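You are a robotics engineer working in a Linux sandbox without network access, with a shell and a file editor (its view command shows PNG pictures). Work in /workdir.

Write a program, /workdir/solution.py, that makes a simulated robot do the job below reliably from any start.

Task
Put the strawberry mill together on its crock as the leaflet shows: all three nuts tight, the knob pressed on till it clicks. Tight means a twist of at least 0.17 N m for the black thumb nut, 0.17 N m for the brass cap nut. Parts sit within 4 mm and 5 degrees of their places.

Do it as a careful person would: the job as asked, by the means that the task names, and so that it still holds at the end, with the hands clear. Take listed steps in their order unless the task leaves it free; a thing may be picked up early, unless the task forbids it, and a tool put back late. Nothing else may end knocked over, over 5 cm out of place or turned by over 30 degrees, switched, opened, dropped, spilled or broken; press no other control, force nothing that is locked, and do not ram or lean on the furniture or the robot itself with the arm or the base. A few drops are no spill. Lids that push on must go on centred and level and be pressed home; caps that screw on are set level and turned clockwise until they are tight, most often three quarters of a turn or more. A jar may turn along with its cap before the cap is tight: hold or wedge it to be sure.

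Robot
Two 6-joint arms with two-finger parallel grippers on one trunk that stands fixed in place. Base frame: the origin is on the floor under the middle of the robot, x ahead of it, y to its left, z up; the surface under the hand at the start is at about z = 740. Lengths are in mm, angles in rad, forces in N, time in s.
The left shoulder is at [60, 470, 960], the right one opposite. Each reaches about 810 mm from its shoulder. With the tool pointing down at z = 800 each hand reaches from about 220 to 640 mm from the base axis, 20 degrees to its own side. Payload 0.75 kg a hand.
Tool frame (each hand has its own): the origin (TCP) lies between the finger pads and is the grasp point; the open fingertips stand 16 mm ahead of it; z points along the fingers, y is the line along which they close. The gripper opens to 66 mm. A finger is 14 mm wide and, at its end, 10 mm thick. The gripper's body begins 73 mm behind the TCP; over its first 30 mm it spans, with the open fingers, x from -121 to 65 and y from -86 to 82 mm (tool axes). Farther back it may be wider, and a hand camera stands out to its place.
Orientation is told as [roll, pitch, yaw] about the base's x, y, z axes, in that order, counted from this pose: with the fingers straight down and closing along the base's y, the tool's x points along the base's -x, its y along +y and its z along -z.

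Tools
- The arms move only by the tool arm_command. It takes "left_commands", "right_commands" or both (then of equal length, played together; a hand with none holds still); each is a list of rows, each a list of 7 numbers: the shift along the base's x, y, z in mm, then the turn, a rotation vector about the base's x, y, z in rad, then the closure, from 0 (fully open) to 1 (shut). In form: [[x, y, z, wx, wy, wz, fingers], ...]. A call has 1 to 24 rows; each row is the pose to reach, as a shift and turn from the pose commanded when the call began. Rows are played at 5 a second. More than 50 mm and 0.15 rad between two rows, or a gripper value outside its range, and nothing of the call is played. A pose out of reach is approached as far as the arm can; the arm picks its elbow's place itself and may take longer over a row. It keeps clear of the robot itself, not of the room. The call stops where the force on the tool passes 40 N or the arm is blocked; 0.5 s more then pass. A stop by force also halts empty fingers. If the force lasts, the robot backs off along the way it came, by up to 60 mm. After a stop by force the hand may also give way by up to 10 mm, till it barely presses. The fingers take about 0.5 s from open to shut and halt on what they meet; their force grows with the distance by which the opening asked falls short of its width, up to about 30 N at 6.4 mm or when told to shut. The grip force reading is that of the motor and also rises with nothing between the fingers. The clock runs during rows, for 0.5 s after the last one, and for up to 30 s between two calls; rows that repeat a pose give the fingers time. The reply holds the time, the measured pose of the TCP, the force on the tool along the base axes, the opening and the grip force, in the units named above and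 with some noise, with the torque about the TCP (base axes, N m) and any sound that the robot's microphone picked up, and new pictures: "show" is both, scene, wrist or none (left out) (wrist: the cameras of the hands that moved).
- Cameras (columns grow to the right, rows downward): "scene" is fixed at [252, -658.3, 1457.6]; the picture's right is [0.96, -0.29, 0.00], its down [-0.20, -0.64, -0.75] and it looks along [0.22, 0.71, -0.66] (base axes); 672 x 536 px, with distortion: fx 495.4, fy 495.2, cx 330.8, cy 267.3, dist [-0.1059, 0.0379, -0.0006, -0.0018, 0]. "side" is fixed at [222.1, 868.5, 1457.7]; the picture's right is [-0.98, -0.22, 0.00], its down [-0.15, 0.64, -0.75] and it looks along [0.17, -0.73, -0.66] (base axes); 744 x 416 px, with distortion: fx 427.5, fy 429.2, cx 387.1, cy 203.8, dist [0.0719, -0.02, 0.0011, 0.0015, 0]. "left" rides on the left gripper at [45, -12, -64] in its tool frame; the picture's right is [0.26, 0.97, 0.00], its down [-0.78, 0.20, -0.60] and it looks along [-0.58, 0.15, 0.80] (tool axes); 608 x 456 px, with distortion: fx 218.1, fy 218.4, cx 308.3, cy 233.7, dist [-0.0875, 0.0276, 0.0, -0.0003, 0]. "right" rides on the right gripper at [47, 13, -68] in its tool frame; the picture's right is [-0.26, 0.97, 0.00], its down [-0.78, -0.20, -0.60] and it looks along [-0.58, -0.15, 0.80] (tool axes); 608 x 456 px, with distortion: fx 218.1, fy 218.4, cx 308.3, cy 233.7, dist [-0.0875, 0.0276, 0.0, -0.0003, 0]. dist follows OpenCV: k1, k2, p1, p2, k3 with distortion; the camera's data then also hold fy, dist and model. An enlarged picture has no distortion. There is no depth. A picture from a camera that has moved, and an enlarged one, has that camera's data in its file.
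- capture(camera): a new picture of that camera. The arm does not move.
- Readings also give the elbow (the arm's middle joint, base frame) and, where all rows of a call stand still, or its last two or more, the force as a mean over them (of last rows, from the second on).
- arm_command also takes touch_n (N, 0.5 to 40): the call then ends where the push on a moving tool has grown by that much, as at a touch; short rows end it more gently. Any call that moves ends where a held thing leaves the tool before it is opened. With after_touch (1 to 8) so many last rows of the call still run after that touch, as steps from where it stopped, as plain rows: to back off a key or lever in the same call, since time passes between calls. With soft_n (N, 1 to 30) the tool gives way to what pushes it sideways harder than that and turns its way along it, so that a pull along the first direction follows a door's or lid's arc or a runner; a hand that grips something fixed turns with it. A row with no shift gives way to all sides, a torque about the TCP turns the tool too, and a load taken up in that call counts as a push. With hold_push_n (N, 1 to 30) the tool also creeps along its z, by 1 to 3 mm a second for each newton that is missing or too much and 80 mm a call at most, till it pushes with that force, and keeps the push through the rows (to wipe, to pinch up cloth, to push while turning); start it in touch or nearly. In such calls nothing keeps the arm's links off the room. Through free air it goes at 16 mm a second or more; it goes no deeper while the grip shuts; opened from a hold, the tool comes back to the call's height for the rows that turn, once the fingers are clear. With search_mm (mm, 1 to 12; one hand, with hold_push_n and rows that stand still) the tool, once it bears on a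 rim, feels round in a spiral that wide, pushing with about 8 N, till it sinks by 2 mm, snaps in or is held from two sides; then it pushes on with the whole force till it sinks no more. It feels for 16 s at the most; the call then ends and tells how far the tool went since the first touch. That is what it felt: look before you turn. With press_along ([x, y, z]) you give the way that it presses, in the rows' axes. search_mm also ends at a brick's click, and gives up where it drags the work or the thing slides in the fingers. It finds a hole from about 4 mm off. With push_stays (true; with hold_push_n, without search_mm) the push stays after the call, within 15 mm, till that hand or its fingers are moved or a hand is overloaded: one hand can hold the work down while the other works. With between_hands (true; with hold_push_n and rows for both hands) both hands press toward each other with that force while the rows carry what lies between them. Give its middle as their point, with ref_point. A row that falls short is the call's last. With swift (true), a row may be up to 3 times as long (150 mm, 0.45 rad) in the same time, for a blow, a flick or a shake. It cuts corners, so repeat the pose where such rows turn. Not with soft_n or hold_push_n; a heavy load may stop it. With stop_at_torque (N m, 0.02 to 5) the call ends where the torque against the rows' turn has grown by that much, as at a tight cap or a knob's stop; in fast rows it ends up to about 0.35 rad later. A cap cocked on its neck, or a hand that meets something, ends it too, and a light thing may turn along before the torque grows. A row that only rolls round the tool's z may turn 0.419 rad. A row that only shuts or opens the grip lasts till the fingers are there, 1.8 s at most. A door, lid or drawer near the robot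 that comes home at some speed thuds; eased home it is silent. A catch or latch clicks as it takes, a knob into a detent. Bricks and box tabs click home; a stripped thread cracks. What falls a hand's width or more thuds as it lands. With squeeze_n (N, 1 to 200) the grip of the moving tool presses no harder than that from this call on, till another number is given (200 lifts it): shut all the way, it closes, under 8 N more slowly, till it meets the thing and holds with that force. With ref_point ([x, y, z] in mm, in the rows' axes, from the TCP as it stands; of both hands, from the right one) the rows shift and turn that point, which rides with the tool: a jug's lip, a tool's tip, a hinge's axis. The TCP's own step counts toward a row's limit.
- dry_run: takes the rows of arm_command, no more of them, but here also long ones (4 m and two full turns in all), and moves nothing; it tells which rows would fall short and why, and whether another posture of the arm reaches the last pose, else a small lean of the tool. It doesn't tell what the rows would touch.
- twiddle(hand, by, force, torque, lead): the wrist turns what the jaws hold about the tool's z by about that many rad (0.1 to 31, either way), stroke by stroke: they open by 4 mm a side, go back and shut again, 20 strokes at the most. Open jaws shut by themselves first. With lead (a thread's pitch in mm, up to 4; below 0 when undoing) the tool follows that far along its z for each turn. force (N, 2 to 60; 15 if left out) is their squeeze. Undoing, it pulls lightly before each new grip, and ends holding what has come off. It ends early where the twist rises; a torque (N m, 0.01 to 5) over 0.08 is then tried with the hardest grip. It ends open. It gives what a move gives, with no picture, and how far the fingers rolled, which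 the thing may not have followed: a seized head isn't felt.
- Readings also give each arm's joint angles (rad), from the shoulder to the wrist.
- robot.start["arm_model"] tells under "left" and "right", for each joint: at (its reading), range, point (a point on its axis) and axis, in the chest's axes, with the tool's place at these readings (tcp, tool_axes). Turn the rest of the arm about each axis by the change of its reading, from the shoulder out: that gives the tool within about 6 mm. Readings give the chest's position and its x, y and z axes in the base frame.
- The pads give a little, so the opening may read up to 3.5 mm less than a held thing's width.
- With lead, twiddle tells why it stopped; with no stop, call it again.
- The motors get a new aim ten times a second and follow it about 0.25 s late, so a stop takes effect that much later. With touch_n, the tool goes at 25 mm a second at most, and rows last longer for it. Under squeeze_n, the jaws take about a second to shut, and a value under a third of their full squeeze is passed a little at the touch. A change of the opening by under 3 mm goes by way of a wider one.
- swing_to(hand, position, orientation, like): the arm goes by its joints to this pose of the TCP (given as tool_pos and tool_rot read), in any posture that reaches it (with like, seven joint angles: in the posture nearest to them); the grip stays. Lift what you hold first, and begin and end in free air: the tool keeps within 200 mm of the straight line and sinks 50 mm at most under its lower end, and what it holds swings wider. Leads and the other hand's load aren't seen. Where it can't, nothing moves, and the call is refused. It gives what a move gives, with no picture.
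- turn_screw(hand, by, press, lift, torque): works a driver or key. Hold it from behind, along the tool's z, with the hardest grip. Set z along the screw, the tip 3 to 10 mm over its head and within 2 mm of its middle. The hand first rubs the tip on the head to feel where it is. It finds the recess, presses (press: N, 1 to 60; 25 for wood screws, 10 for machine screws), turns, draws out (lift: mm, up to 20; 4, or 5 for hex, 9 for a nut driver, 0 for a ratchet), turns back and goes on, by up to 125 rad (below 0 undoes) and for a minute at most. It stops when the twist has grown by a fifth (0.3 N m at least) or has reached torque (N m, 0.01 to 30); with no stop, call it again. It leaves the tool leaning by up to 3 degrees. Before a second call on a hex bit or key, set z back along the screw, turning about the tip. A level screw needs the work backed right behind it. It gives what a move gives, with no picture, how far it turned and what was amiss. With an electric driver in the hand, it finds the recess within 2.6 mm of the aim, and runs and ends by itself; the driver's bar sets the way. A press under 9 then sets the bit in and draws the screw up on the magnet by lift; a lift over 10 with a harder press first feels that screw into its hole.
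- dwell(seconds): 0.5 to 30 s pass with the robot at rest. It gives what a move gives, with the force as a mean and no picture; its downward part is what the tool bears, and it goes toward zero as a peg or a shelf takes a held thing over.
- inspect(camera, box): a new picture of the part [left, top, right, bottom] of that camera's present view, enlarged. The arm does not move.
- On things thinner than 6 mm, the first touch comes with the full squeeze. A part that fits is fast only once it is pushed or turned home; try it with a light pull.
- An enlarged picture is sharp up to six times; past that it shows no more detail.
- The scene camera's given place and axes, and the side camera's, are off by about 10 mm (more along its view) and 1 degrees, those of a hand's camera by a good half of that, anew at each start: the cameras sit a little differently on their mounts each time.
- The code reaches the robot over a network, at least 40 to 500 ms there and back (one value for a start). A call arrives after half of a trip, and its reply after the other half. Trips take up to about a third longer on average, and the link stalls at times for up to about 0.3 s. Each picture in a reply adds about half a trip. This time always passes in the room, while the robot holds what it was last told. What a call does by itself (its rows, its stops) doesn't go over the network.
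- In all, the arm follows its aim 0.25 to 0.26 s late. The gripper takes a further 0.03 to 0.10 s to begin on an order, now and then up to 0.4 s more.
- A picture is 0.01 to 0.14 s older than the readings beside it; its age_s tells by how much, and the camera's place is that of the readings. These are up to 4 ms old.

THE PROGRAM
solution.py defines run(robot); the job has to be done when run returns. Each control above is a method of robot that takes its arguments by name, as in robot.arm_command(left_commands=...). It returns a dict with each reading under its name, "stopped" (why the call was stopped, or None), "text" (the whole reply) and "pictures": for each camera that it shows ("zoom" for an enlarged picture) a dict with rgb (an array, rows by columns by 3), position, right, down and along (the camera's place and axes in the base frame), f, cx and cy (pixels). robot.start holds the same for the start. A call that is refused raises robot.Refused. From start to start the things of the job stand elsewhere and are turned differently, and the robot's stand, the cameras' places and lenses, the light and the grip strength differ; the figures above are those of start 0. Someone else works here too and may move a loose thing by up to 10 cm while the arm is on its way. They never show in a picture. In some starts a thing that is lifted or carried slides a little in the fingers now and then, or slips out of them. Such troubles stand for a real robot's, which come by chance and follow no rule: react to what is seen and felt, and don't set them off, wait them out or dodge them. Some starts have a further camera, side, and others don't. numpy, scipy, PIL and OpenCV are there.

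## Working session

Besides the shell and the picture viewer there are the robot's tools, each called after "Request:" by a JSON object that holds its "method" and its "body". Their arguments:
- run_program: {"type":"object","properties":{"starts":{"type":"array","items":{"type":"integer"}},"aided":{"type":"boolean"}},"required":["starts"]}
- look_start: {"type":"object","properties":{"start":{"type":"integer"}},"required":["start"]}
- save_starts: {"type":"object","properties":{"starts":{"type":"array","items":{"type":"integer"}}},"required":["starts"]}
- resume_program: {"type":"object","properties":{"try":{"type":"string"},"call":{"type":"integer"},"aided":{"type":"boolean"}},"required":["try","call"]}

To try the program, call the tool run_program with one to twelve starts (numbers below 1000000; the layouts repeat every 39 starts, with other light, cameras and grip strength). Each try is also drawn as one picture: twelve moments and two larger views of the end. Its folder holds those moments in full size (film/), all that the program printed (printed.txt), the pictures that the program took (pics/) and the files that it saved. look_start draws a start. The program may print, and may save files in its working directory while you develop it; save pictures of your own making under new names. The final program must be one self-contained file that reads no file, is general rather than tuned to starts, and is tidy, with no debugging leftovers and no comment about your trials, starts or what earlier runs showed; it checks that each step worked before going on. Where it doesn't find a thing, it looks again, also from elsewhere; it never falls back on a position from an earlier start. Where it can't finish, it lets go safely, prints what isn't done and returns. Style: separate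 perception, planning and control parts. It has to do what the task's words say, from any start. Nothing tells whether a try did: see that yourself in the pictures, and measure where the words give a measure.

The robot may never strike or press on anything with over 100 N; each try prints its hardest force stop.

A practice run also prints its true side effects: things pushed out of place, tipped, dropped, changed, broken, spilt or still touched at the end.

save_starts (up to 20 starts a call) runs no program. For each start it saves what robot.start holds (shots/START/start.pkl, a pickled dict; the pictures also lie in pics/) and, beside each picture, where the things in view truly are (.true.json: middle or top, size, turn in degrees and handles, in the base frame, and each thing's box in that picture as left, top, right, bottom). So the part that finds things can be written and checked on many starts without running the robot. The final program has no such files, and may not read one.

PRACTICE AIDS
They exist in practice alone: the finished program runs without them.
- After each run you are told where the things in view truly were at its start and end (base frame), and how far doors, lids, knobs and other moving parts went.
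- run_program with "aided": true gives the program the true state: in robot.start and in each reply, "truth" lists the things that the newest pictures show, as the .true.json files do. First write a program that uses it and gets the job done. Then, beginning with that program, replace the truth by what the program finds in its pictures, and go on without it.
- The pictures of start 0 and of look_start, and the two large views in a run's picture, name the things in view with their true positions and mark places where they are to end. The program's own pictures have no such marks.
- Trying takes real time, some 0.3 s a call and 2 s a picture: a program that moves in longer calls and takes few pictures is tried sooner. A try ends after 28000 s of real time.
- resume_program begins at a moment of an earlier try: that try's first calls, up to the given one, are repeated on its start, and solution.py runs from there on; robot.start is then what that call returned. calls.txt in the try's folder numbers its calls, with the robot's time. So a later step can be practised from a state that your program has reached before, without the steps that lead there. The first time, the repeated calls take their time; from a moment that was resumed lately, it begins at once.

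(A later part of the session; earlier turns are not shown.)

```bash
cd /workdir; cat src/30_kinematics.py src/32_calibrate.py src/50_arm.py
```

```text
# =============================================================================
# The arms' kinematics, and their calibration from pictures
# =============================================================================

WRIST_TO_TCP = 200.0
ARM_STRETCH = 596.0     # the most that is asked between shoulder and wrist


class Chain:
    """An arm's six joints, as the robot describes them."""

    def __init__(self, model, chest):
        self.used = [i for i, axis in enumerate(model['axis']) if norm(axis) > 0.5]
        self.axes = unit(np.array(model['axis'])[self.used]) @ chest[:3, :3].T
        self.points = carry(chest, np.array(model['point'])[self.used])
        self.rest = np.array(model['at'])[self.used]
        self.limits = np.array(model['range'])[self.used]
        self.tool = chest @ pose(model['tcp'], Rotation.from_matrix(np.transpose(model['tool_axes'])).as_matrix())
        self.shoulder = self.points[1]

    def forward(self, joints):
        """The tool's pose, and each joint's axis and a point on it."""
        rotation, shift, axes, points = np.eye(3), np.zeros(3), [], []
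        for axis, point, angle in zip(self.axes, self.points, joints - self.rest):
            axes.append(rotation @ axis)
            points.append(rotation @ point + shift)
            rotation = rotation @ turn(axis * angle)
            shift = points[-1] - rotation @ point
        return pose(shift, rotation) @ self.tool, np.array(axes), np.array(points)

    def jacobian(self, joints, centre):
        _, axes, points = self.forward(joints)
        return np.c_[np.cross(axes, centre - points), axes].T

    def solve(self, goal, joints):
        """The joint angles near the given ones that put the tool at goal, or None."""
        for _ in range(30):
            tool, axes, points = self.forward(joints)
            error = difference(tool, goal, tool[:3, 3])
            if norm(error * (1, 1, 1, 200, 200, 200)) < 0.01:
                return joints
            step = np.linalg.lstsq(np.c_[np.cross(axes, tool[:3, 3] - points), axes].T, error, rcond=1e-7)[0]
            joints = joints + step * min(1.0, 0.4 / np.abs(step).max())
        return None

    def posture(self, goal):
        """Joint angles for a tool pose with the elbow up, or None.

        The wrist is bent down, or up where the tool is nearly level.
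        """
        wrist = goal[:3, 3] - WRIST_TO_TCP * goal[:3, 2] - self.shoulder
        if norm(wrist) > ARM_STRETCH or norm(wrist[:2]) < 120:
            return None
        way = 1 if goal[2, 2] < -0.35 else -1
        bend = 2 * np.arccos(norm(wrist) / 606)
        rise = np.arcsin(wrist[2] / norm(wrist))
        joints = np.array([bearing(wrist) * self.axes[0, 2], 1.375 - rise - bend / 2, 0.196 + bend, 0, way, 0])
        tool, axes, _ = self.forward(joints)
        forearm = axes[3] * np.sign(axes[3] @ wrist)
        joints[4] = way * np.arccos(np.clip(forearm @ goal[:3, 2], -1, 1))
        joints[3] = turn_of(turn_between(axes[4], way * np.cross(forearm, goal[:3, 2]))) @ axes[3]
        tool, axes, _ = self.forward(joints)
        joints[5] = turn_of(goal @ inverse(tool)) @ axes[5]
        joints = self.solve(goal, joints)
        if joints is None or way * joints[4] < 0.3 or abs(joints[3]) > 2.0:
            return None
        return joints if np.all((joints > self.limits[:, 0] + 0.1) & (joints < self.limits[:, 1] - 0.1)) else None


class Calibration:
    """Where an arm's tool and camera truly are when its motors report a pose.

    The errors are: offset and sag of each joint, the camera's place on its
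    mount (shift and turn, in the tool's axes) and the shift of the arm's foot.
    """
    OFFSET, SAG, MOUNT, FOOT = slice(0, 6), slice(6, 12), slice(12, 18), slice(18, 21)
    SPREAD = np.r_[np.array([1, 1, 1, 3, 3, 3, 0.01, 0.5, 0.5, 2, 2, 0.01]) * DEG,
                   12, 12, 12, [0.5 * DEG] * 3, 4, 4, 4]

    def __init__(self, chain):
        self.chain = chain
        self.errors = np.zeros(len(self.SPREAD))
        self.expected, self.firmness = self.errors.copy(), np.diag(self.SPREAD ** -2)
        self.told_mounts = []

    def note_mount(self, read_tool, told_camera):
        self.told_mounts.append(inverse(read_tool) @ told_camera)
        mounts = np.array(self.told_mounts)
        self.told_mount = pose(mounts[:, :3, 3].mean(0), Rotation.from_matrix(mounts[:, :3, :3]).mean().as_matrix())

    @property
    def mount(self):
        """The camera's pose in the tool's frame."""
        return move_about(self.told_mount[:3, 3], self.errors[self.MOUNT]) @ self.told_mount

    def loads(self, joints):
        """How hard the hand's weight bears on each joint, about 1 at the most."""
        tool, axes, points = self.chain.forward(joints)
        return np.sum(np.cross(tool[:3, 3] - 120 * tool[:3, 2] - points, -UP) * axes, 1) / (500, 500, 300, 200, 200, 200)

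    def bend(self, joints):
        return self.errors[self.OFFSET] + self.errors[self.SAG] * self.loads(joints)

    def tool(self, joints):
        return shifted(self.chain.forward(joints + self.bend(joints))[0], self.errors[self.FOOT])

    def joints_for(self, tool, near=None):
        """The joint readings at which the tool truly has this pose, or None."""
        goal = shifted(tool, -self.errors[self.FOOT])
        joints = self.chain.posture(goal) if near is None else self.chain.solve(goal, near)
        return None if joints is None else joints - self.bend(joints)

    def sensitivity(self, joints, centre):
        """How a thing seen at centre seems to move with each of the errors."""
        tool = self.tool(joints)
        axes, eye = tool[:3, :3], carry(tool, self.mount[:3, 3])
        jacobian = self.chain.jacobian(joints + self.bend(joints), centre - self.errors[self.FOOT])
        return np.hstack([jacobian, jacobian * self.loads(joints), np.vstack([axes, 0 * axes]),
                          np.vstack([-skew(centre - eye) @ axes, axes]), np.eye(6, 3)])


def find_mount(calibration, pictures, gap):
    """Tell from the open fingers, dark in every picture, where the camera sits on the hand."""
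    picture = copy.copy(pictures[0])
    dark = finger_mask(pictures)
    distance = np.minimum(cv2.distanceTransform(dark, cv2.DIST_L2, 3) + cv2.distanceTransform(1 - dark, cv2.DIST_L2, 3), 12)
    fingers = fingers_at(np.eye(4), gap)
    outline = np.vstack([carry(f.frame, f.shape.edges[::3, :3]) for f in fingers])
    picture.frame = calibration.told_mount
    best = np.zeros(3)
    for limit, step in ((27, 3), (3, 1)):
        shifts = best + np.array(list(itertools.product(spaced(limit, step), repeat=3)))
        best = shifts[np.argmin(picture.sample(distance, picture.project(outline - shifts[:, None])).mean(1))]
    views = []
    for picture in map(copy.copy, pictures):
        picture.frame = shifted(calibration.told_mount, best)
        views.append((picture, ()))
    fit = refine(views, fingers, views[0][0].eye, loosely(5, 0.5 * DEG), 1.5, 0.12)
    if fit.score < 0.25:
        return False
    mount = inverse(fit.move) @ views[0][0].frame
    part = calibration.MOUNT
    firmness = blurred(fit.information, 0.25, 0.1 * DEG)
    measured = difference(calibration.told_mount, mount, calibration.told_mount[:3, 3])
    calibration.firmness[part, part] = np.diag(calibration.SPREAD[part] ** -2) + firmness
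    calibration.expected[part] = np.linalg.solve(calibration.firmness[part, part], firmness @ measured)
    calibration.errors = calibration.expected.copy()
    return True


def blurred(information, shift, angle):
    """Information after some further noise is added."""
    noise = np.diag([shift ** 2] * 3 + [angle ** 2] * 3)
    return np.linalg.solve(np.eye(6) + information @ noise, information)


class Sighting:
    """A level thing at rest, as one picture from a hand's camera showed it.  Its label changes when it is moved."""

    def __init__(self, calibration, label, height, frame, fit):
        self.calibration, self.joints, self.label, self.height = calibration, fit.picture.joints, label, height
        self.seen = inverse(fit.picture.frame) @ frame
        self.centre = carry(inverse(frame), fit.centre)
        self.information = blurred(fit.information / 3, 0.25, 0.1 * DEG)
        self.misfit = 0.0

    @property
    def frame(self):
        return self.calibration.tool(self.joints) @ self.calibration.mount @ self.seen


def adjust(sightings):
    """Fit the arms' errors so that all sightings of a thing agree; give the things' poses."""
    calibrations = list({id(s.calibration): s.calibration for s in sightings}.values())
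    heights = {s.label: s.height for s in sightings}
    things = {s.label: standing(*s.frame[:2, 3], s.height, yaw_of(s.frame)) for s in sightings}
    width = len(Calibration.SPREAD)
    columns = {key: slice(width * k, width * (k + 1)) for k, key in enumerate(calibrations)}
    first = width * len(calibrations)
    columns.update({label: slice(first + 4 * k, first + 4 * k + 4) for k, label in enumerate(things)})
    count = first + 4 * len(things)
    for tolerance in (1e4, 1e3, 100, 30, 20, 20, 20):
        information, push = np.eye(count) * 1e-9, np.zeros(count)
        for c in calibrations:
            information[columns[c], columns[c]] += c.firmness
            push[columns[c]] += c.firmness @ (c.expected - c.errors)
        for label, frame in things.items():
            height = columns[label].start + 2
            information[height, height] += 1.0
            push[height] += heights[label] - frame[2, 3]
        for s in sightings:
            frame, thing = s.frame, things[s.label]
            if frame[:3, 0] @ thing[:3, 0] < 0:
                thing = thing @ standing(0, 0, 0, np.pi)
            centre = carry(frame, s.centre)
            miss = difference(frame, thing, centre)
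            jacobian = np.zeros((6, count))
            jacobian[:, columns[s.calibration]] = s.calibration.sensitivity(s.joints, centre)
            jacobian[:, columns[s.label]] = -np.c_[np.eye(6, 3), np.r_[np.cross(UP, centre - thing[:3, 3]), UP]]
            s.misfit = float(miss @ s.information @ miss)
            weighted = jacobian.T @ s.information / (1 + s.misfit / tolerance)
            information += weighted @ jacobian
            push += weighted @ miss
        step = np.linalg.solve(information, push)
        for c in calibrations:
            c.errors = c.errors + step[columns[c]]
        for label, frame in things.items():
            x, y, z, yaw = step[columns[label]]
            things[label] = pose(frame[:3, 3] + (x, y, z), about_z(yaw) @ frame[:3, :3])
    return things


# =============================================================================
# Control
# =============================================================================

class Setback(Exception):
    """A step did not go as planned."""


STIFFNESS = np.array([43, 265, 227, 10.4, 37, 10.4])        # of the joints, N m per rad
DROOP = np.array([0, 22, 11, 0, 0, 0]) * 1e-3               # how far each joint hangs below its aim
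LEAST_STEP = np.array([0.3, 1.5, 1.5, 0.6, 0.3, 0.8]) * 1e-3


class Friction:
    """How far each joint's aim must lead for it to move, learnt by a Kalman filter as the arm moves."""
    USUAL = np.array([4.5, 13, 5, 2.5, 1.5, 4.5]) * 1e-3
    SCATTER = np.array([0.8, 3, 4, 1, 4, 1]) * 1e-3

    def __init__(self):
        self.band = self.USUAL.copy()
        self.lead = np.zeros(6)
        self.doubt = np.array([np.diag([0.01, band / 3]) ** 2 for band in self.band])

    def forget(self):
        self.lead = np.zeros(6)
        self.doubt[:, 0, 0] += 0.02 ** 2

    def learn(self, last_leg, travel):
        """Take in a move through free air."""
        self.doubt[:, 0, 0] += (0.1 * self.SCATTER + 8 * travel * self.SCATTER) ** 2
        self.doubt[:, 1, 1] += (0.02 * self.band) ** 2
        for k in range(6):
            slid = abs(last_leg[k]) > 1.5 * self.SCATTER[k]
            if slid or abs(self.lead[k]) > self.band[k]:
                way = np.array([1, np.sign(last_leg[k] if slid else self.lead[k])])
                gain = self.doubt[k] @ way / (way @ self.doubt[k] @ way + self.SCATTER[k] ** 2)
                offset, wider = gain * (self.lead[k] - way[1] * self.band[k])
                self.lead[k] -= offset
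                self.band[k] = np.clip(self.band[k] + wider, 0.4 * self.USUAL[k], 2.2 * self.USUAL[k])
                self.doubt[k] -= np.outer(gain, way @ self.doubt[k])


class Link:
    """The robot, and its latest readings."""

    def __init__(self, robot):
        self.robot = robot
        self.readings = dict(robot.start)
        self.clicks = 0

    def call(self, control, **arguments):
        try:
            reply = getattr(self.robot, control)(**arguments)
        except self.robot.Refused as refusal:
            raise Setback(f'the robot refused a move ({refusal})') from refusal
        self.readings.update(reply)
        self.clicks += 'click' in reply['text']
        return reply


class Arm:
    """One arm, moved joint by joint so that friction and softness are allowed for."""

    def __init__(self, link, side):
        self.link, self.side = link, side
        start = link.robot.start
        chest = pose(start['chest position'], Rotation.from_matrix(np.transpose(start['chest axes'])).as_matrix())
        self.chain = Chain(start['arm_model'][side], chest)
        self.calibration = Calibration(self.chain)
        self.lens = Picture(start['pictures'][side])
        self.calibration.note_mount(self.read_tool, self.lens.told)
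        self.shoulder = self.chain.shoulder
        self.friction = Friction()
        self.closure = 0.0
        self.clear_view = None              # the pixels that the open fingers leave free
        self.held, self.grip = None, None   # the part in the fingers, and its pose in the tool's frame
        self.joints = self.reading('joint angles')[self.chain.used]
        self.take_readings()

    def reading(self, name):
        return np.array(self.link.readings[f'{self.side}_{name}'])

    @property
    def read_tool(self):
        return pose(self.reading('tool_pos'), Rotation.from_euler('xyz', self.reading('tool_rot')).as_matrix() @ FINGERS_DOWN)

    @property
    def tool(self):
        return self.calibration.tool(self.joints)

    @property
    def gap(self):
        return float(self.reading('finger_gap'))

    @property
    def load(self):
        """The pose of the held part."""
        return self.tool @ self.grip

    @property
    def twist(self):
        """The clockwise torque that the last joint gives beyond its friction, in N m."""
        return float((-self.friction.lead[5] - self.friction.band[5]) * STIFFNESS[5])

    def take_readings(self, read_tool=None):
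        coarse = self.reading('joint angles')[self.chain.used]
        exact = self.chain.solve(self.read_tool if read_tool is None else read_tool, coarse)
        joints = coarse if exact is None else exact
        self.friction.lead = self.friction.lead + self.joints - joints
        self.joints = joints

    def photograph(self, points=None):
        """A picture from the hand's camera, enlarged to some points if they are given."""
        if points is None:
            picture = Picture(self.link.call('capture', camera=self.side)['pictures'][self.side])
        else:
            self.lens.frame = self.tool @ self.calibration.mount
            size = np.array([self.lens.width, self.lens.height])
            pixels = np.clip(self.lens.project(points), 0, size)
            half = np.maximum(np.ptp(pixels, axis=0) / 2 + 6, size / 12)
            middle = np.clip((pixels.min(0) + pixels.max(0)) / 2, size / 12, size - size / 12)
            box = [int(v) for v in np.r_[np.maximum(middle - half, 0), np.minimum(middle + half, size)]]
            picture = Picture(self.link.call('inspect', camera=self.side, box=box)['pictures']['zoom'])
        self.calibration.note_mount(self.read_tool, picture.told)
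        self.take_readings(picture.told @ inverse(self.calibration.told_mount))
        picture.side, picture.joints, picture.frame = self.side, self.joints, self.tool @ self.calibration.mount
        return picture

    def send(self, changes, free=True, step=40.0, **options):
        """Change the joints' aims by each of the given amounts in turn; True unless the robot stopped.

        A row moves the tool by step mm at the most, and the motion starts and ends gently.
        """
        start, before = self.joints - DROOP + self.friction.lead, self.joints
        corners = start + np.vstack([np.zeros(6), changes])
        path = np.vstack([corners[:1]] + [np.linspace(a, b, int(np.abs(a - b).max() / 0.05) + 2)[1:]
                                          for a, b in zip(corners, corners[1:])])
        frames = [self.chain.forward(joints)[0] for joints in path]
        legs = [difference(a, b, a[:3, 3]) for a, b in zip(frames, frames[1:])]
        covered = np.cumsum([0] + [max(norm(d[:3]), norm(d[3:]) * min(step / 0.135, 300), 1e-6) for d in legs])
        marks = [0.0]
        while marks[-1] < covered[-1]:
            marks.append(marks[-1] + min(step, 10 + 0.8 * marks[-1], 1.5 + 0.55 * (covered[-1] - marks[-1])))
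        aims = [self.chain.forward(np.array([np.interp(mark, covered, column) for column in path.T]))[0] for mark in marks]
        for first in range(0, len(aims) - 1, 24):
            base = aims[first]
            rows = [[*map(float, difference(base, aim, base[:3, 3])), self.closure] for aim in aims[first + 1:first + 25]]
            reply = self.link.call('arm_command', **{f'{self.side}_commands': rows}, **options)
            if reply['stopped']:
                break
        self.take_readings()
        moved = self.joints - before
        self.friction.lead = self.friction.lead + changes[-1]
        if reply['stopped']:
            self.friction.forget()
            if self.held and 'left the tool' in reply['stopped']:
                raise Setback(f'the {self.held} slipped out of the fingers')
        elif free:
            self.friction.learn(moved if len(changes) == 1 else moved - changes[-2] + np.sign(moved) * self.friction.band,
                                np.abs(moved[:5]).max())
        return not reply['stopped']

    def follow(self, waypoints, force=None, **options):
        """Go through some joint readings, with the aims leading by the friction's band and by a force at the end."""
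        changes, last = [], self.joints
        for joints in waypoints:
            effort = np.zeros(6) if force is None or joints is not waypoints[-1] else self.lead_for(force)
            way = joints - last + effort
            lead = np.sign(way) * self.friction.band * (np.abs(way) > LEAST_STEP)
            changes.append(joints - self.joints + effort + lead - self.friction.lead)
            last = joints
        return self.send(changes, **options)

    def line(self, goal, start=None):
        """Joint readings along the straight way to a tool pose, or None."""
        tool, joints = (self.tool, self.joints) if start is None else (start, self.calibration.joints_for(start))
        waypoints = []
        way = difference(tool, goal, tool[:3, 3])
        count = int(max(norm(way[:3]) / 30, norm(way[3:]) / 0.12)) + 1
        for k in range(count):
            joints = self.calibration.joints_for(move_about(tool[:3, 3], way * (k + 1) / count) @ tool, joints)
            if joints is None or np.any(np.abs(joints - self.chain.limits.mean(1)) > np.ptp(self.chain.limits, axis=1) / 2):
                return None
            waypoints.append(joints)
        return waypoints

    def glide(self, goal, **options):
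        waypoints = self.line(goal)
        return waypoints is not None and self.follow(waypoints, **options)

    def settle(self, goal, point=(0, 0, 12.0), within=0.4, height=1.5, tries=8):
        """Bring the tool to a pose, and a point that rides with it very near its place.

        The big joints stick, so the wrist alone makes up the last millimetres.
        """
        wrist = (0, 0, -WRIST_TO_TCP)
        for _ in range(tries):
            tool = self.tool
            centre = carry(tool, point)
            error = difference(tool, goal, centre)
            if norm(carry(goal, wrist)[:2] - carry(tool, wrist)[:2]) > 2.5 + within or abs(error[2]) > height:
                self.glide(goal, step=15)
            elif norm(error[:2]) > within or abs(error[5]) > 0.2 * DEG + within / 100:
                weights = np.array([1, 1, 0.2, 10, 10, 100])
                jacobian = self.chain.jacobian(self.joints, centre)[:, 3:] * weights[:, None]
                self.follow([self.joints + np.r_[0, 0, 0, np.linalg.lstsq(jacobian, error * weights, rcond=None)[0]]])
            else:
                return True
        return False

    def lead_for(self, force):
        """How far the aims must run ahead of the joints for the tool to push with a force."""
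        return self.chain.jacobian(self.joints, self.tool[:3, 3])[:3].T @ force / 1000 / STIFFNESS

    def ease(self):
        """Stop pushing on whatever the tool touches."""
        return self.follow([self.joints], free=False, step=10)

    def roll_to(self, angle, **options):
        """Turn the last joint alone; whatever push the other joints give stays."""
        return self.send([np.eye(6)[5] * (angle - self.joints[5] - self.friction.lead[5])], free=False, **options)

    def swing(self, joints):
        """Let the robot take the arm to some joint readings, even through the straight wrist."""
        tool, like = self.chain.forward(joints)[0], self.reading('joint angles')
        like[self.chain.used] = joints
        angles = Rotation.from_matrix(tool[:3, :3] @ FINGERS_DOWN).as_euler('xyz')
        reply = self.link.call('swing_to', hand=self.side, position=tool[:3, 3].tolist(), orientation=angles.tolist(),
                               like=like.tolist())
        self.take_readings()
        self.friction.forget()
        return not reply['stopped']

    def set_gap(self, gap, **options):
        self.closure = float(np.clip(1 - gap / FULL_GAP, 0, 1))
        self.send([np.zeros(6)], free=False, **options)
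```

```bash
cd /workdir; cat src/40_plan.py
```

```text
# =============================================================================
# Planning
# =============================================================================

TRAY_FLOOR = 4.0
TIP = 16.0              # how far the fingertips stand ahead of the TCP
FULL_GAP = 66.0
SET_DOWN_RISE = 25.0
HOVER = 45.0            # how far from a grasp the hand stops to look
CROCK_RADIUS = 69.0
UPRIGHT_REACH = 552.0   # how far from its shoulder an upright hand can work on the mill
UPRIGHT = ('nut', 'second nut', 'cap', 'knob')      # the parts that only an upright hand can put on


class World:
    """Where everything stands."""

    def __init__(self):
        self.things = {}    # name -> Body; a held part is not among them
        self.table = None   # the edges of the table top, as line equations

    def put(self, name, frame):
        self.things[name] = Body(SHAPES[name], frame)

    def frame(self, name):
        return self.things[name].frame

    def others(self, *names):
        return [body for name, body in self.things.items() if name not in names]

    def support(self, point):
        """The height of the table or the tray under a point."""
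        trays = [body for name, body in self.things.items() if 'tray' in name]
        return TABLE + TRAY_FLOOR * any(np.all(np.abs(carry(inverse(t.frame), point)[:2]) < (160, 120)) for t in trays)

    def floor_plan(self, *without):
        """What stands up from the table or a tray, seen from above, as a search tree."""
        points = np.vstack([carry(b.frame, b.shape.cloud(5.0)) for b in self.others(*without)])
        return cKDTree(points[points[:, 2] > TABLE + TRAY_FLOOR + 4, :2])

    def move(self, names, move):
        for name in names:
            self.things[name] = self.things[name].moved(move)

    def clearance(self, cloud, without=(), most=20.0):
        """The least room left around some points, each with a radius."""
        points, radii = cloud[:, :3], cloud[:, 3]
        low, high, least = points.min(0), points.max(0), min(most, np.min(points[:, 2] - radii) - TABLE)
        for body in self.others(*without):
            tree = body.shape.surface()
            centre = carry(body.frame, (tree.mins + tree.maxes) / 2)
            if norm(centre - np.clip(centre, low, high)) < norm(tree.maxes - tree.mins) / 2 + most:
                least = min(least, np.min(body.distances(points, most + 8) - radii))
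        return least


def box_cloud(low, high, spacing):
    axes = [np.linspace(a, b, int((b - a) / spacing) + 2) for a, b in zip(low, high)]
    points = np.stack(np.meshgrid(*axes), -1).reshape(-1, 3)
    return points[np.any((points == low) | (points == high), axis=1)]


def with_radius(points, radius):
    return np.c_[points, np.broadcast_to(radius, len(points))]


def finger_cloud(shape):
    fine, coarse = shape.cloud(2.5), shape.cloud(6.0)
    return np.vstack([with_radius(fine[fine[:, 2] > -8], 0.4), with_radius(coarse[coarse[:, 2] <= -8], 2.0)])


FINGER_CLOUDS = {side: finger_cloud(shape) for side, shape in FINGERS.items()}
PALM_CLOUD = with_radius(np.vstack([box_cloud((-26, -86, -105), (26, 86, -73), 10),
                                    box_cloud((-121, -25, -115), (-26, 25, -73), 10),
                                    box_cloud((26, -32, -105), (65, 32, -66), 10),
                                    box_cloud((-32, -32, -230), (32, 32, -105), 16)]), 5.0)


def placed(frame, cloud):
    return np.c_[carry(frame, cloud[:, :3]), cloud[:, 3]]


def hand_cloud(gap):
    return np.vstack([PALM_CLOUD] + [cloud + (0, side * gap / 2, 0, 0) for side, cloud in FINGER_CLOUDS.items()])


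def part_cloud(name):
    shape = SHAPES[name]
    return with_radius(shape.cloud(max(3.0, 5 * shape.spacing)), 0.0)


def pointing(yaw, lean, sway=0.0):
    """The tool's axes when it leans out along a compass direction, its camera on the inner side."""
    return about_z(yaw) @ turn([sway, -lean, 0]) @ FINGERS_DOWN


class Grasp:
    """A way to hold a part: the tool's pose in the part's frame, and the part's width there."""

    def __init__(self, centre, yaw, lean, width, bite, cost=0.0, pad=2.5):
        axes = pointing(yaw, lean)
        lift = bite * (np.cos(lean) - 1) + 5 * abs(np.sin(lean))
        self.tool = pose(np.array(centre) + max(lift, 0) * UP - axes @ (pad, 0, TIP - bite), axes)
        self.width, self.lean, self.cost = width, lean, cost + 2.0 * lean ** 2


def grasps_of(name, upright=False):
    """The ways to hold a part that stands as it does in the mill."""
    around, both = np.arange(24) * 15 * DEG, (0, np.pi)
    leans = [0.0] if upright else np.array([0, 12, 24, 35, 45]) * DEG
    either = np.array([0, 12, 24, 35, 45, -12, -24]) * DEG
    if name == 'crock':
        return [Grasp((k * 91, 0, 102), yaw, lean, 43.8, 9) for k in (1, -1) for yaw in both for lean in either]
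    if name == 'hopper':
        return [Grasp((k * STUD_X, 0, 54.4), yaw + np.pi / 2, lean, 5.8, 5)
                for k in (1, -1) for yaw in both for lean in either]
    if name == 'bar':
        return [Grasp((0, 0, 3), yaw, lean, 26, bite, 0.1 / bite) for yaw in both for lean in either for bite in (6, 2)]
    if name == 'crank':
        return ([Grasp((26, 0, 4.5), yaw, lean, 20.2, 3) for yaw in both for lean in either]
                + [Grasp((CRANK_ARM, 0, 17), yaw, lean, 8, 6, 2.5, 0) for yaw in around[::2] for lean in leans[:4]])
    height, width, bite = dict(sieve=(12, 11, 7), paddle=(42, 12, 10), nut=(9.5, 25, 4), cap=(11, 23, 5),
                               knob=(22, 22, 10))[name.split()[-1]]
    return [Grasp((0, 0, height), yaw, lean, width, bite, pad=2.5 * np.sin(lean)) for yaw in around for lean in leans]


CRANK_HOLD = Grasp((53, 0, 5.8), np.pi, 80 * DEG, 18.6, 6)


def strain(arm, joints):
    """How awkward a posture is."""
    wrist = carry(arm.chain.forward(joints)[0], (0, 0, -WRIST_TO_TCP))
    return (max(0.0, norm(wrist - arm.shoulder) - 540) ** 2 / 4000 + 0.5 * joints[3] ** 2
            + 0.05 * joints[5] ** 2 + 3 * max(0.0, 0.7 - abs(joints[4])) ** 2)


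class Station:
    """A pose at which an arm can open or shut its fingers on a part."""

    def __init__(self, arm, tool, above, opening, cost):
        self.arm, self.tool, self.above, self.opening, self.cost = arm, tool, above, opening, cost


class Transfer:
    """A part's way in one hand from where it is to a goal."""

    def __init__(self, name, grasp, pick, place, goal):
        self.name, self.grasp, self.pick, self.place, self.goal = name, grasp, pick, place, goal
        self.arm, self.cost = pick.arm, grasp.cost + pick.cost + place.cost


def within_reach(arm, tool):
    return norm(tool[:3, 3] - WRIST_TO_TCP * tool[:3, 2] - arm.shoulder) < ARM_STRETCH + 10


class Planner:
    """Chooses grasps, places and ways through the room."""

    def __init__(self, world, arms):
        self.world, self.arms = world, arms

    def station(self, arm, name, frame, grasp, rise=None, without=()):
        """Check a grasp on a part at frame.  The hand comes along its fingers, or straight down from rise."""
        tool = frame @ grasp.tool
        above = tool @ pose((0, 0, -HOVER)) if rise is None else shifted(tool, rise * UP)
        postures = []
        for stop in (tool, above, shifted(tool, 25 * UP)):
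            postures.append(arm.calibration.joints_for(stop))
            if postures[-1] is None:
                return None
        best, part = None, Body(SHAPES[name], frame)
        for extra in (22, 14, 8, 5):
            opening = min(grasp.width + extra, FULL_GAP)
            cloud = placed(tool, hand_cloud(opening))
            room = np.min(part.distances(cloud[:, :3], 12) - cloud[:, 3])
            around = self.world.clearance(cloud, [name, *without])
            if min(room, around) < 0.3:
                continue
            beside = self.world.clearance(cloud + (0, 0, 4, 0), [name, *without])
            cost = 0.3 * max(0.0, 4.5 - beside) ** 2 + (4 / extra) ** 2
            if best is None or cost < best.cost:
                best = Station(arm, tool, above, opening, cost)
            if beside > 4.5:
                break
        if best is not None:
            best.cost += max(strain(arm, joints) for joints in postures)
        return best

    def transfer(self, name, start, goals, rise, upright=False, limit=np.inf, arms=None):
        """The best way to bring a part from start to one of the goals in one go, or None."""
        best = None
        for arm in arms or self.arms:
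            places = {}
            for grasp in sorted(grasps_of(name, upright), key=lambda g: g.cost):
                if grasp.cost > limit:
                    break
                if not any(within_reach(arm, goal @ grasp.tool) for goal in goals):
                    continue
                pick = self.station(arm, name, start, grasp)
                for goal in goals if pick and grasp.cost + pick.cost < limit else ():
                    key = np.round(goal @ grasp.tool + 1e-4, 2).tobytes()
                    if key not in places:
                        places[key] = self.station(arm, name, goal, grasp, rise)
                    if places[key] and grasp.cost + pick.cost + places[key].cost < limit:
                        best = Transfer(name, grasp, pick, places[key], goal)
                        limit = best.cost - 0.02
        return best

    def nearest(self, point):
        return min(self.arms, key=lambda arm: norm(point - arm.shoulder))

    def spots(self, name, arms, avoid):
        """Free places for a part, each in all its turns; first those that suit the arms and are far from some points."""
        world, footprint = self.world, part_cloud(name)[::7, :3]
        plan, avoid = world.floor_plan(name), cKDTree(np.array(avoid)[:, :2])
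        grid = np.stack(np.meshgrid(np.arange(200, 700, 10), np.arange(-600, 600, 10), TABLE), -1).reshape(-1, 3)
        grid = grid[(inside(world.table, grid) > 35) & (plan.query(grid[:, :2])[0] > 28)]
        away = avoid.query(grid[:, :2])[0] - np.linalg.norm(footprint[:, :2], axis=1).max()
        cost = 1.5 * np.maximum(160 - away, 0) + np.maximum(50 - plan.query(grid[:, :2])[0], 0)
        for arm, weight in arms:
            distance = np.linalg.norm((grid - arm.shoulder)[:, :2], axis=1)
            cost = cost + weight * np.maximum(distance - 530, 0) + np.maximum(300 - distance, 0) + 0.02 * distance
        found = []
        for point in grid[away > 90][np.argsort(cost[away > 90])]:
            if all(norm(point - other) > 35 for other in found):
                frames = [standing(*point[:2], world.support(point), yaw) for yaw in np.arange(12) * 30 * DEG]
                frames = [f for f in frames if plan.query(carry(f, footprint)[:, :2])[0].min() > 15
                          and inside(world.table, carry(f, footprint)).min() > 15]
                if frames:
                    found.append(point)
                    yield frames

    def relay(self, name, goals, rise, upright, limit=np.inf):
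        """The first leg of the best way to bring a part to a goal by way of a free spot, or None."""
        start, best = self.world.frame(name), None
        giver, taker = self.nearest(start[:3, 3]), self.nearest(goals[0][:3, 3])
        spots = self.spots(name, [(giver, 1), (taker, 3 if upright else 1)], [self.world.frame('crock')[:3, 3]])
        for count, frames in enumerate(itertools.islice(spots, 10)):
            for choice in [[frame] for frame in frames] if name in ('bar', 'crank') else [frames]:
                second = self.transfer(name, choice[0], goals, rise, upright, limit, [taker])
                first = second and self.transfer(name, start, choice, SET_DOWN_RISE, limit=limit - second.cost)
                if first:
                    best, limit = first, first.cost + second.cost - 0.1
            if best and (count > 1 or limit < 1.5):
                break
        return best

    def next_leg(self, name, goals, rise, upright):
        """The transfer that takes a part to one of the goals, or else to a spot from where that is easier."""
        direct = self.transfer(name, self.world.frame(name), goals, rise, upright, 6.0)
        if direct and direct.cost < 2.4:
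            return direct
        by_spot = self.relay(name, goals, rise, upright, direct.cost + 0.5 if direct else np.inf)
        return by_spot or direct or self.relay(name, goals, rise, False)

    def aside(self, name, taker, avoid):
        """The best way to move a part away from some points, to where an arm can take it later; or None."""
        start, best = self.world.frame(name), None
        spots = self.spots(name, [(self.nearest(start[:3, 3]), 1), (taker, 2)], avoid)
        for frames in itertools.islice(spots, 10):
            best = self.transfer(name, start, frames, SET_DOWN_RISE, limit=best.cost - 1 if best else np.inf) or best
            if best and best.cost < 2.4:
                break
        return best

    def awkwardness(self, places, yaws, steps):
        """How ill a crock at these places and turns suits the screwing that is still to be done."""
        shoulders = np.array([arm.shoulder[:2] for arm in self.arms])

        def reach(points):
            distance = np.linalg.norm(points[..., None, :] - shoulders, axis=-1).min(-1)
            return (np.maximum(distance - 490, 0) / 50) ** 2 + 0.5 * np.maximum(distance - UPRIGHT_REACH, 0)

        cost = reach(places) + 0 * yaws
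        for name, side in (('nut', 1), ('second nut', -1)):
            if name in steps:
                stud = reach(places + side * STUD_X * np.stack([np.cos(yaws), np.sin(yaws)], -1))
                cost = cost + (stud if name == steps[0] else np.minimum(stud, 4))
        if 'cap' in steps:
            holder = shoulders[np.linalg.norm(places[..., None, :] - shoulders, axis=-1).argmax(-1)] - places
            off_bar = np.abs(wrap(np.arctan2(holder[..., 1], holder[..., 0]) - yaws, np.pi))
            cost = cost + (np.maximum(50 * DEG - off_bar, 0) / (20 * DEG)) ** 2
            cost = cost + (np.maximum(np.abs(np.linalg.norm(holder, axis=-1) - 690) - 80, 0) / 40) ** 2
        return cost

    def workplace(self, steps, mill):
        """The best pose to drag the crock to, with the parts in its way; None if it stands well enough."""
        world, start = self.world, self.world.frame('crock')
        here, yaws = start[:2, 3], yaw_of(start) + np.arange(-9, 9) * 10 * DEG
        small = [name for name in world.things if name in LOOKS or name == 'second nut']
        small = [name for name in small if name not in mill + ['hopper', 'bar']]
        grid = np.stack(np.meshgrid(np.arange(250, 620, 8.0), np.arange(-300, 300, 8.0)), -1).reshape(-1, 2)
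        grid = np.vstack([here, grid[inside(world.table, grid) > 78]])
        ways = here + (grid - here)[:, None] * np.linspace(0, 1, 12)[:, None]
        room = world.floor_plan(*mill, *small).query(ways)[0]
        free = room.min(1) >= min(CROCK_RADIUS + 6, room[0, 0] - 1)
        cost = 0.002 * np.linalg.norm(grid - here, axis=1) + (np.maximum(95 - room[:, -1], 0) / 25) ** 2
        blocking = {}
        for name in small:
            gaps = cKDTree(placed(world.frame(name), part_cloud(name))[:, :2]).query(ways)[0]
            blocking[name] = (gaps.min(1) < min(CROCK_RADIUS + 15, gaps[0, 0] - 1)) | (gaps[:, -1] < min(125, gaps[0, 0] - 1))
            cost += blocking[name] * (0.8 + 2 * (gaps[0, 0] < 110))
            cost += 0.3 * (grid[:, 1] * world.frame(name)[1, 3] < 0) * (name in UPRIGHT)
        cost = cost[:, None] + self.awkwardness(grid[:, None], yaws, steps) + 0.3 * np.abs(yaws - yaw_of(start))
        k, j = np.unravel_index(np.argmin(np.where(free[:, None], cost, np.inf)), cost.shape)
        log('workplace', grid[k], yaws[j] / DEG, cost[k, j], 'now', cost[0, 9], self.awkwardness(grid[k], yaws[j], steps))  #dev
        if cost[0, 9] < cost[k, j] + 1:
            return None
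        return standing(*grid[k], start[2, 3], yaws[j]), [name for name in small if blocking[name][k]]

    def drag(self, goal, mill):
        """The hold that takes the crock farthest on its way to a pose, or None."""
        start = self.world.frame('crock')
        way, best = difference(start, goal, start[:3, 3]), None
        for arm, grasp in itertools.product(self.arms, grasps_of('crock')):
            pick = self.station(arm, 'crock', start, grasp, without=mill)
            for share in (1, 0.8, 0.6, 0.4) if pick else ():
                end = move_about(start[:3, 3], share * way) @ start
                place = self.station(arm, 'crock', end, grasp, without=mill)
                if place and arm.line(end @ grasp.tool, start @ grasp.tool):
                    plan = Transfer('crock', grasp, pick, place, end)
                    plan.cost += 8 * (1 - share) - unit(grasp.tool[:2, 3] @ start[:2, :2].T) @ way[:2] / 200
                    best = plan if best is None or plan.cost < best.cost else best
                    break
        return best

    def crank_turn(self, arm, axis_frame):
        """The turn of the crank at which an arm can best hold it from the side."""
        shaft, bar = axis_frame[:3, 3], yaw_of(self.world.frame('bar'))
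        towards = bearing(arm.shoulder - shaft)

        def cost(yaw):
            stops = [standing(*shaft, yaw) @ CRANK_HOLD.tool @ pose((0, 0, -back)) for back in (0, 100)]
            return (abs(wrap(yaw - towards)) + 4 * max(0.0, 55 * DEG - abs(wrap(yaw - bar, np.pi)))
                    + 10 * any(arm.calibration.joints_for(tool) is None for tool in stops))
        return min(towards + spaced(45 * DEG, 5 * DEG), key=cost)

    def route(self, arm, goal):
        """Joint waypoints to a tool pose: up, across and down, no higher than need be.  None if there are none."""
        cloud = hand_cloud(arm.gap)
        if arm.held:
            cloud = np.vstack([cloud, placed(arm.grip, part_cloud(arm.held))])

        def room(joints):
            return self.world.clearance(placed(arm.calibration.tool(joints), cloud), most=16)

        def raised(tool, height):
            for inward in (0, 20, 40, 70) if height > 40 else (0,):
                pull = inward * unit((arm.shoulder - tool[:3, 3]) * (1, 1, 0))
                joints = arm.calibration.joints_for(shifted(tool, height * UP + pull))
                if joints is not None:
                    return joints
            return None

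        def passable(a, b, ends):
            span = difference(arm.calibration.tool(a), arm.calibration.tool(b), arm.calibration.tool(a)[:3, 3])
            length = norm(span[:3]) + 150 * np.abs(a - b).max()
            shares = np.linspace(0, 1, int(length / 18) + 2)
            for share in shares[np.argsort(np.abs(shares - 0.5))]:
                allowed = min(14, ends[0] + 0.2 * share * length, ends[1] + 0.2 * (1 - share) * length)
                if room(a + share * (b - a)) < allowed - 1:
                    return False
            return True

        end = arm.calibration.joints_for(goal)
        if end is None:
            return None
        rooms = room(arm.joints), room(end)
        for up, down in sorted(itertools.product((0, 25, 60, 100, 150, 200), repeat=2), key=sum):
            first, last = raised(arm.tool, up) if up else arm.joints, raised(goal, down) if down else end
            if (first is not None and last is not None
                    and passable(first, last, (14 if up else rooms[0], 14 if down else rooms[1]))
                    and (not up or passable(arm.joints, first, (rooms[0], min(14, rooms[0]))))
                    and (not down or passable(last, end, (min(14, rooms[1]), rooms[1])))):
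                return [first] * bool(up) + [last] * bool(down) + [end]
        return None

    def viewpoint(self, arm, point, distance=170.0, lean=10 * DEG, sway=0.0, roll=0.0):
        """A free tool pose from which the camera sees a point beyond the fingertips, or None."""
        for back, extra in itertools.product((0, 40, 80), np.arange(0, 60, 5) * DEG):
            axes = pointing(bearing(point - arm.shoulder), lean + extra, sway) @ about_z(-roll)
            tool = pose(point - axes @ (-10, arm.calibration.mount[1, 3], distance + back), axes)
            if arm.calibration.joints_for(tool) is not None and self.world.clearance(placed(tool, hand_cloud(FULL_GAP))) > 15:
                return tool
        return None
```

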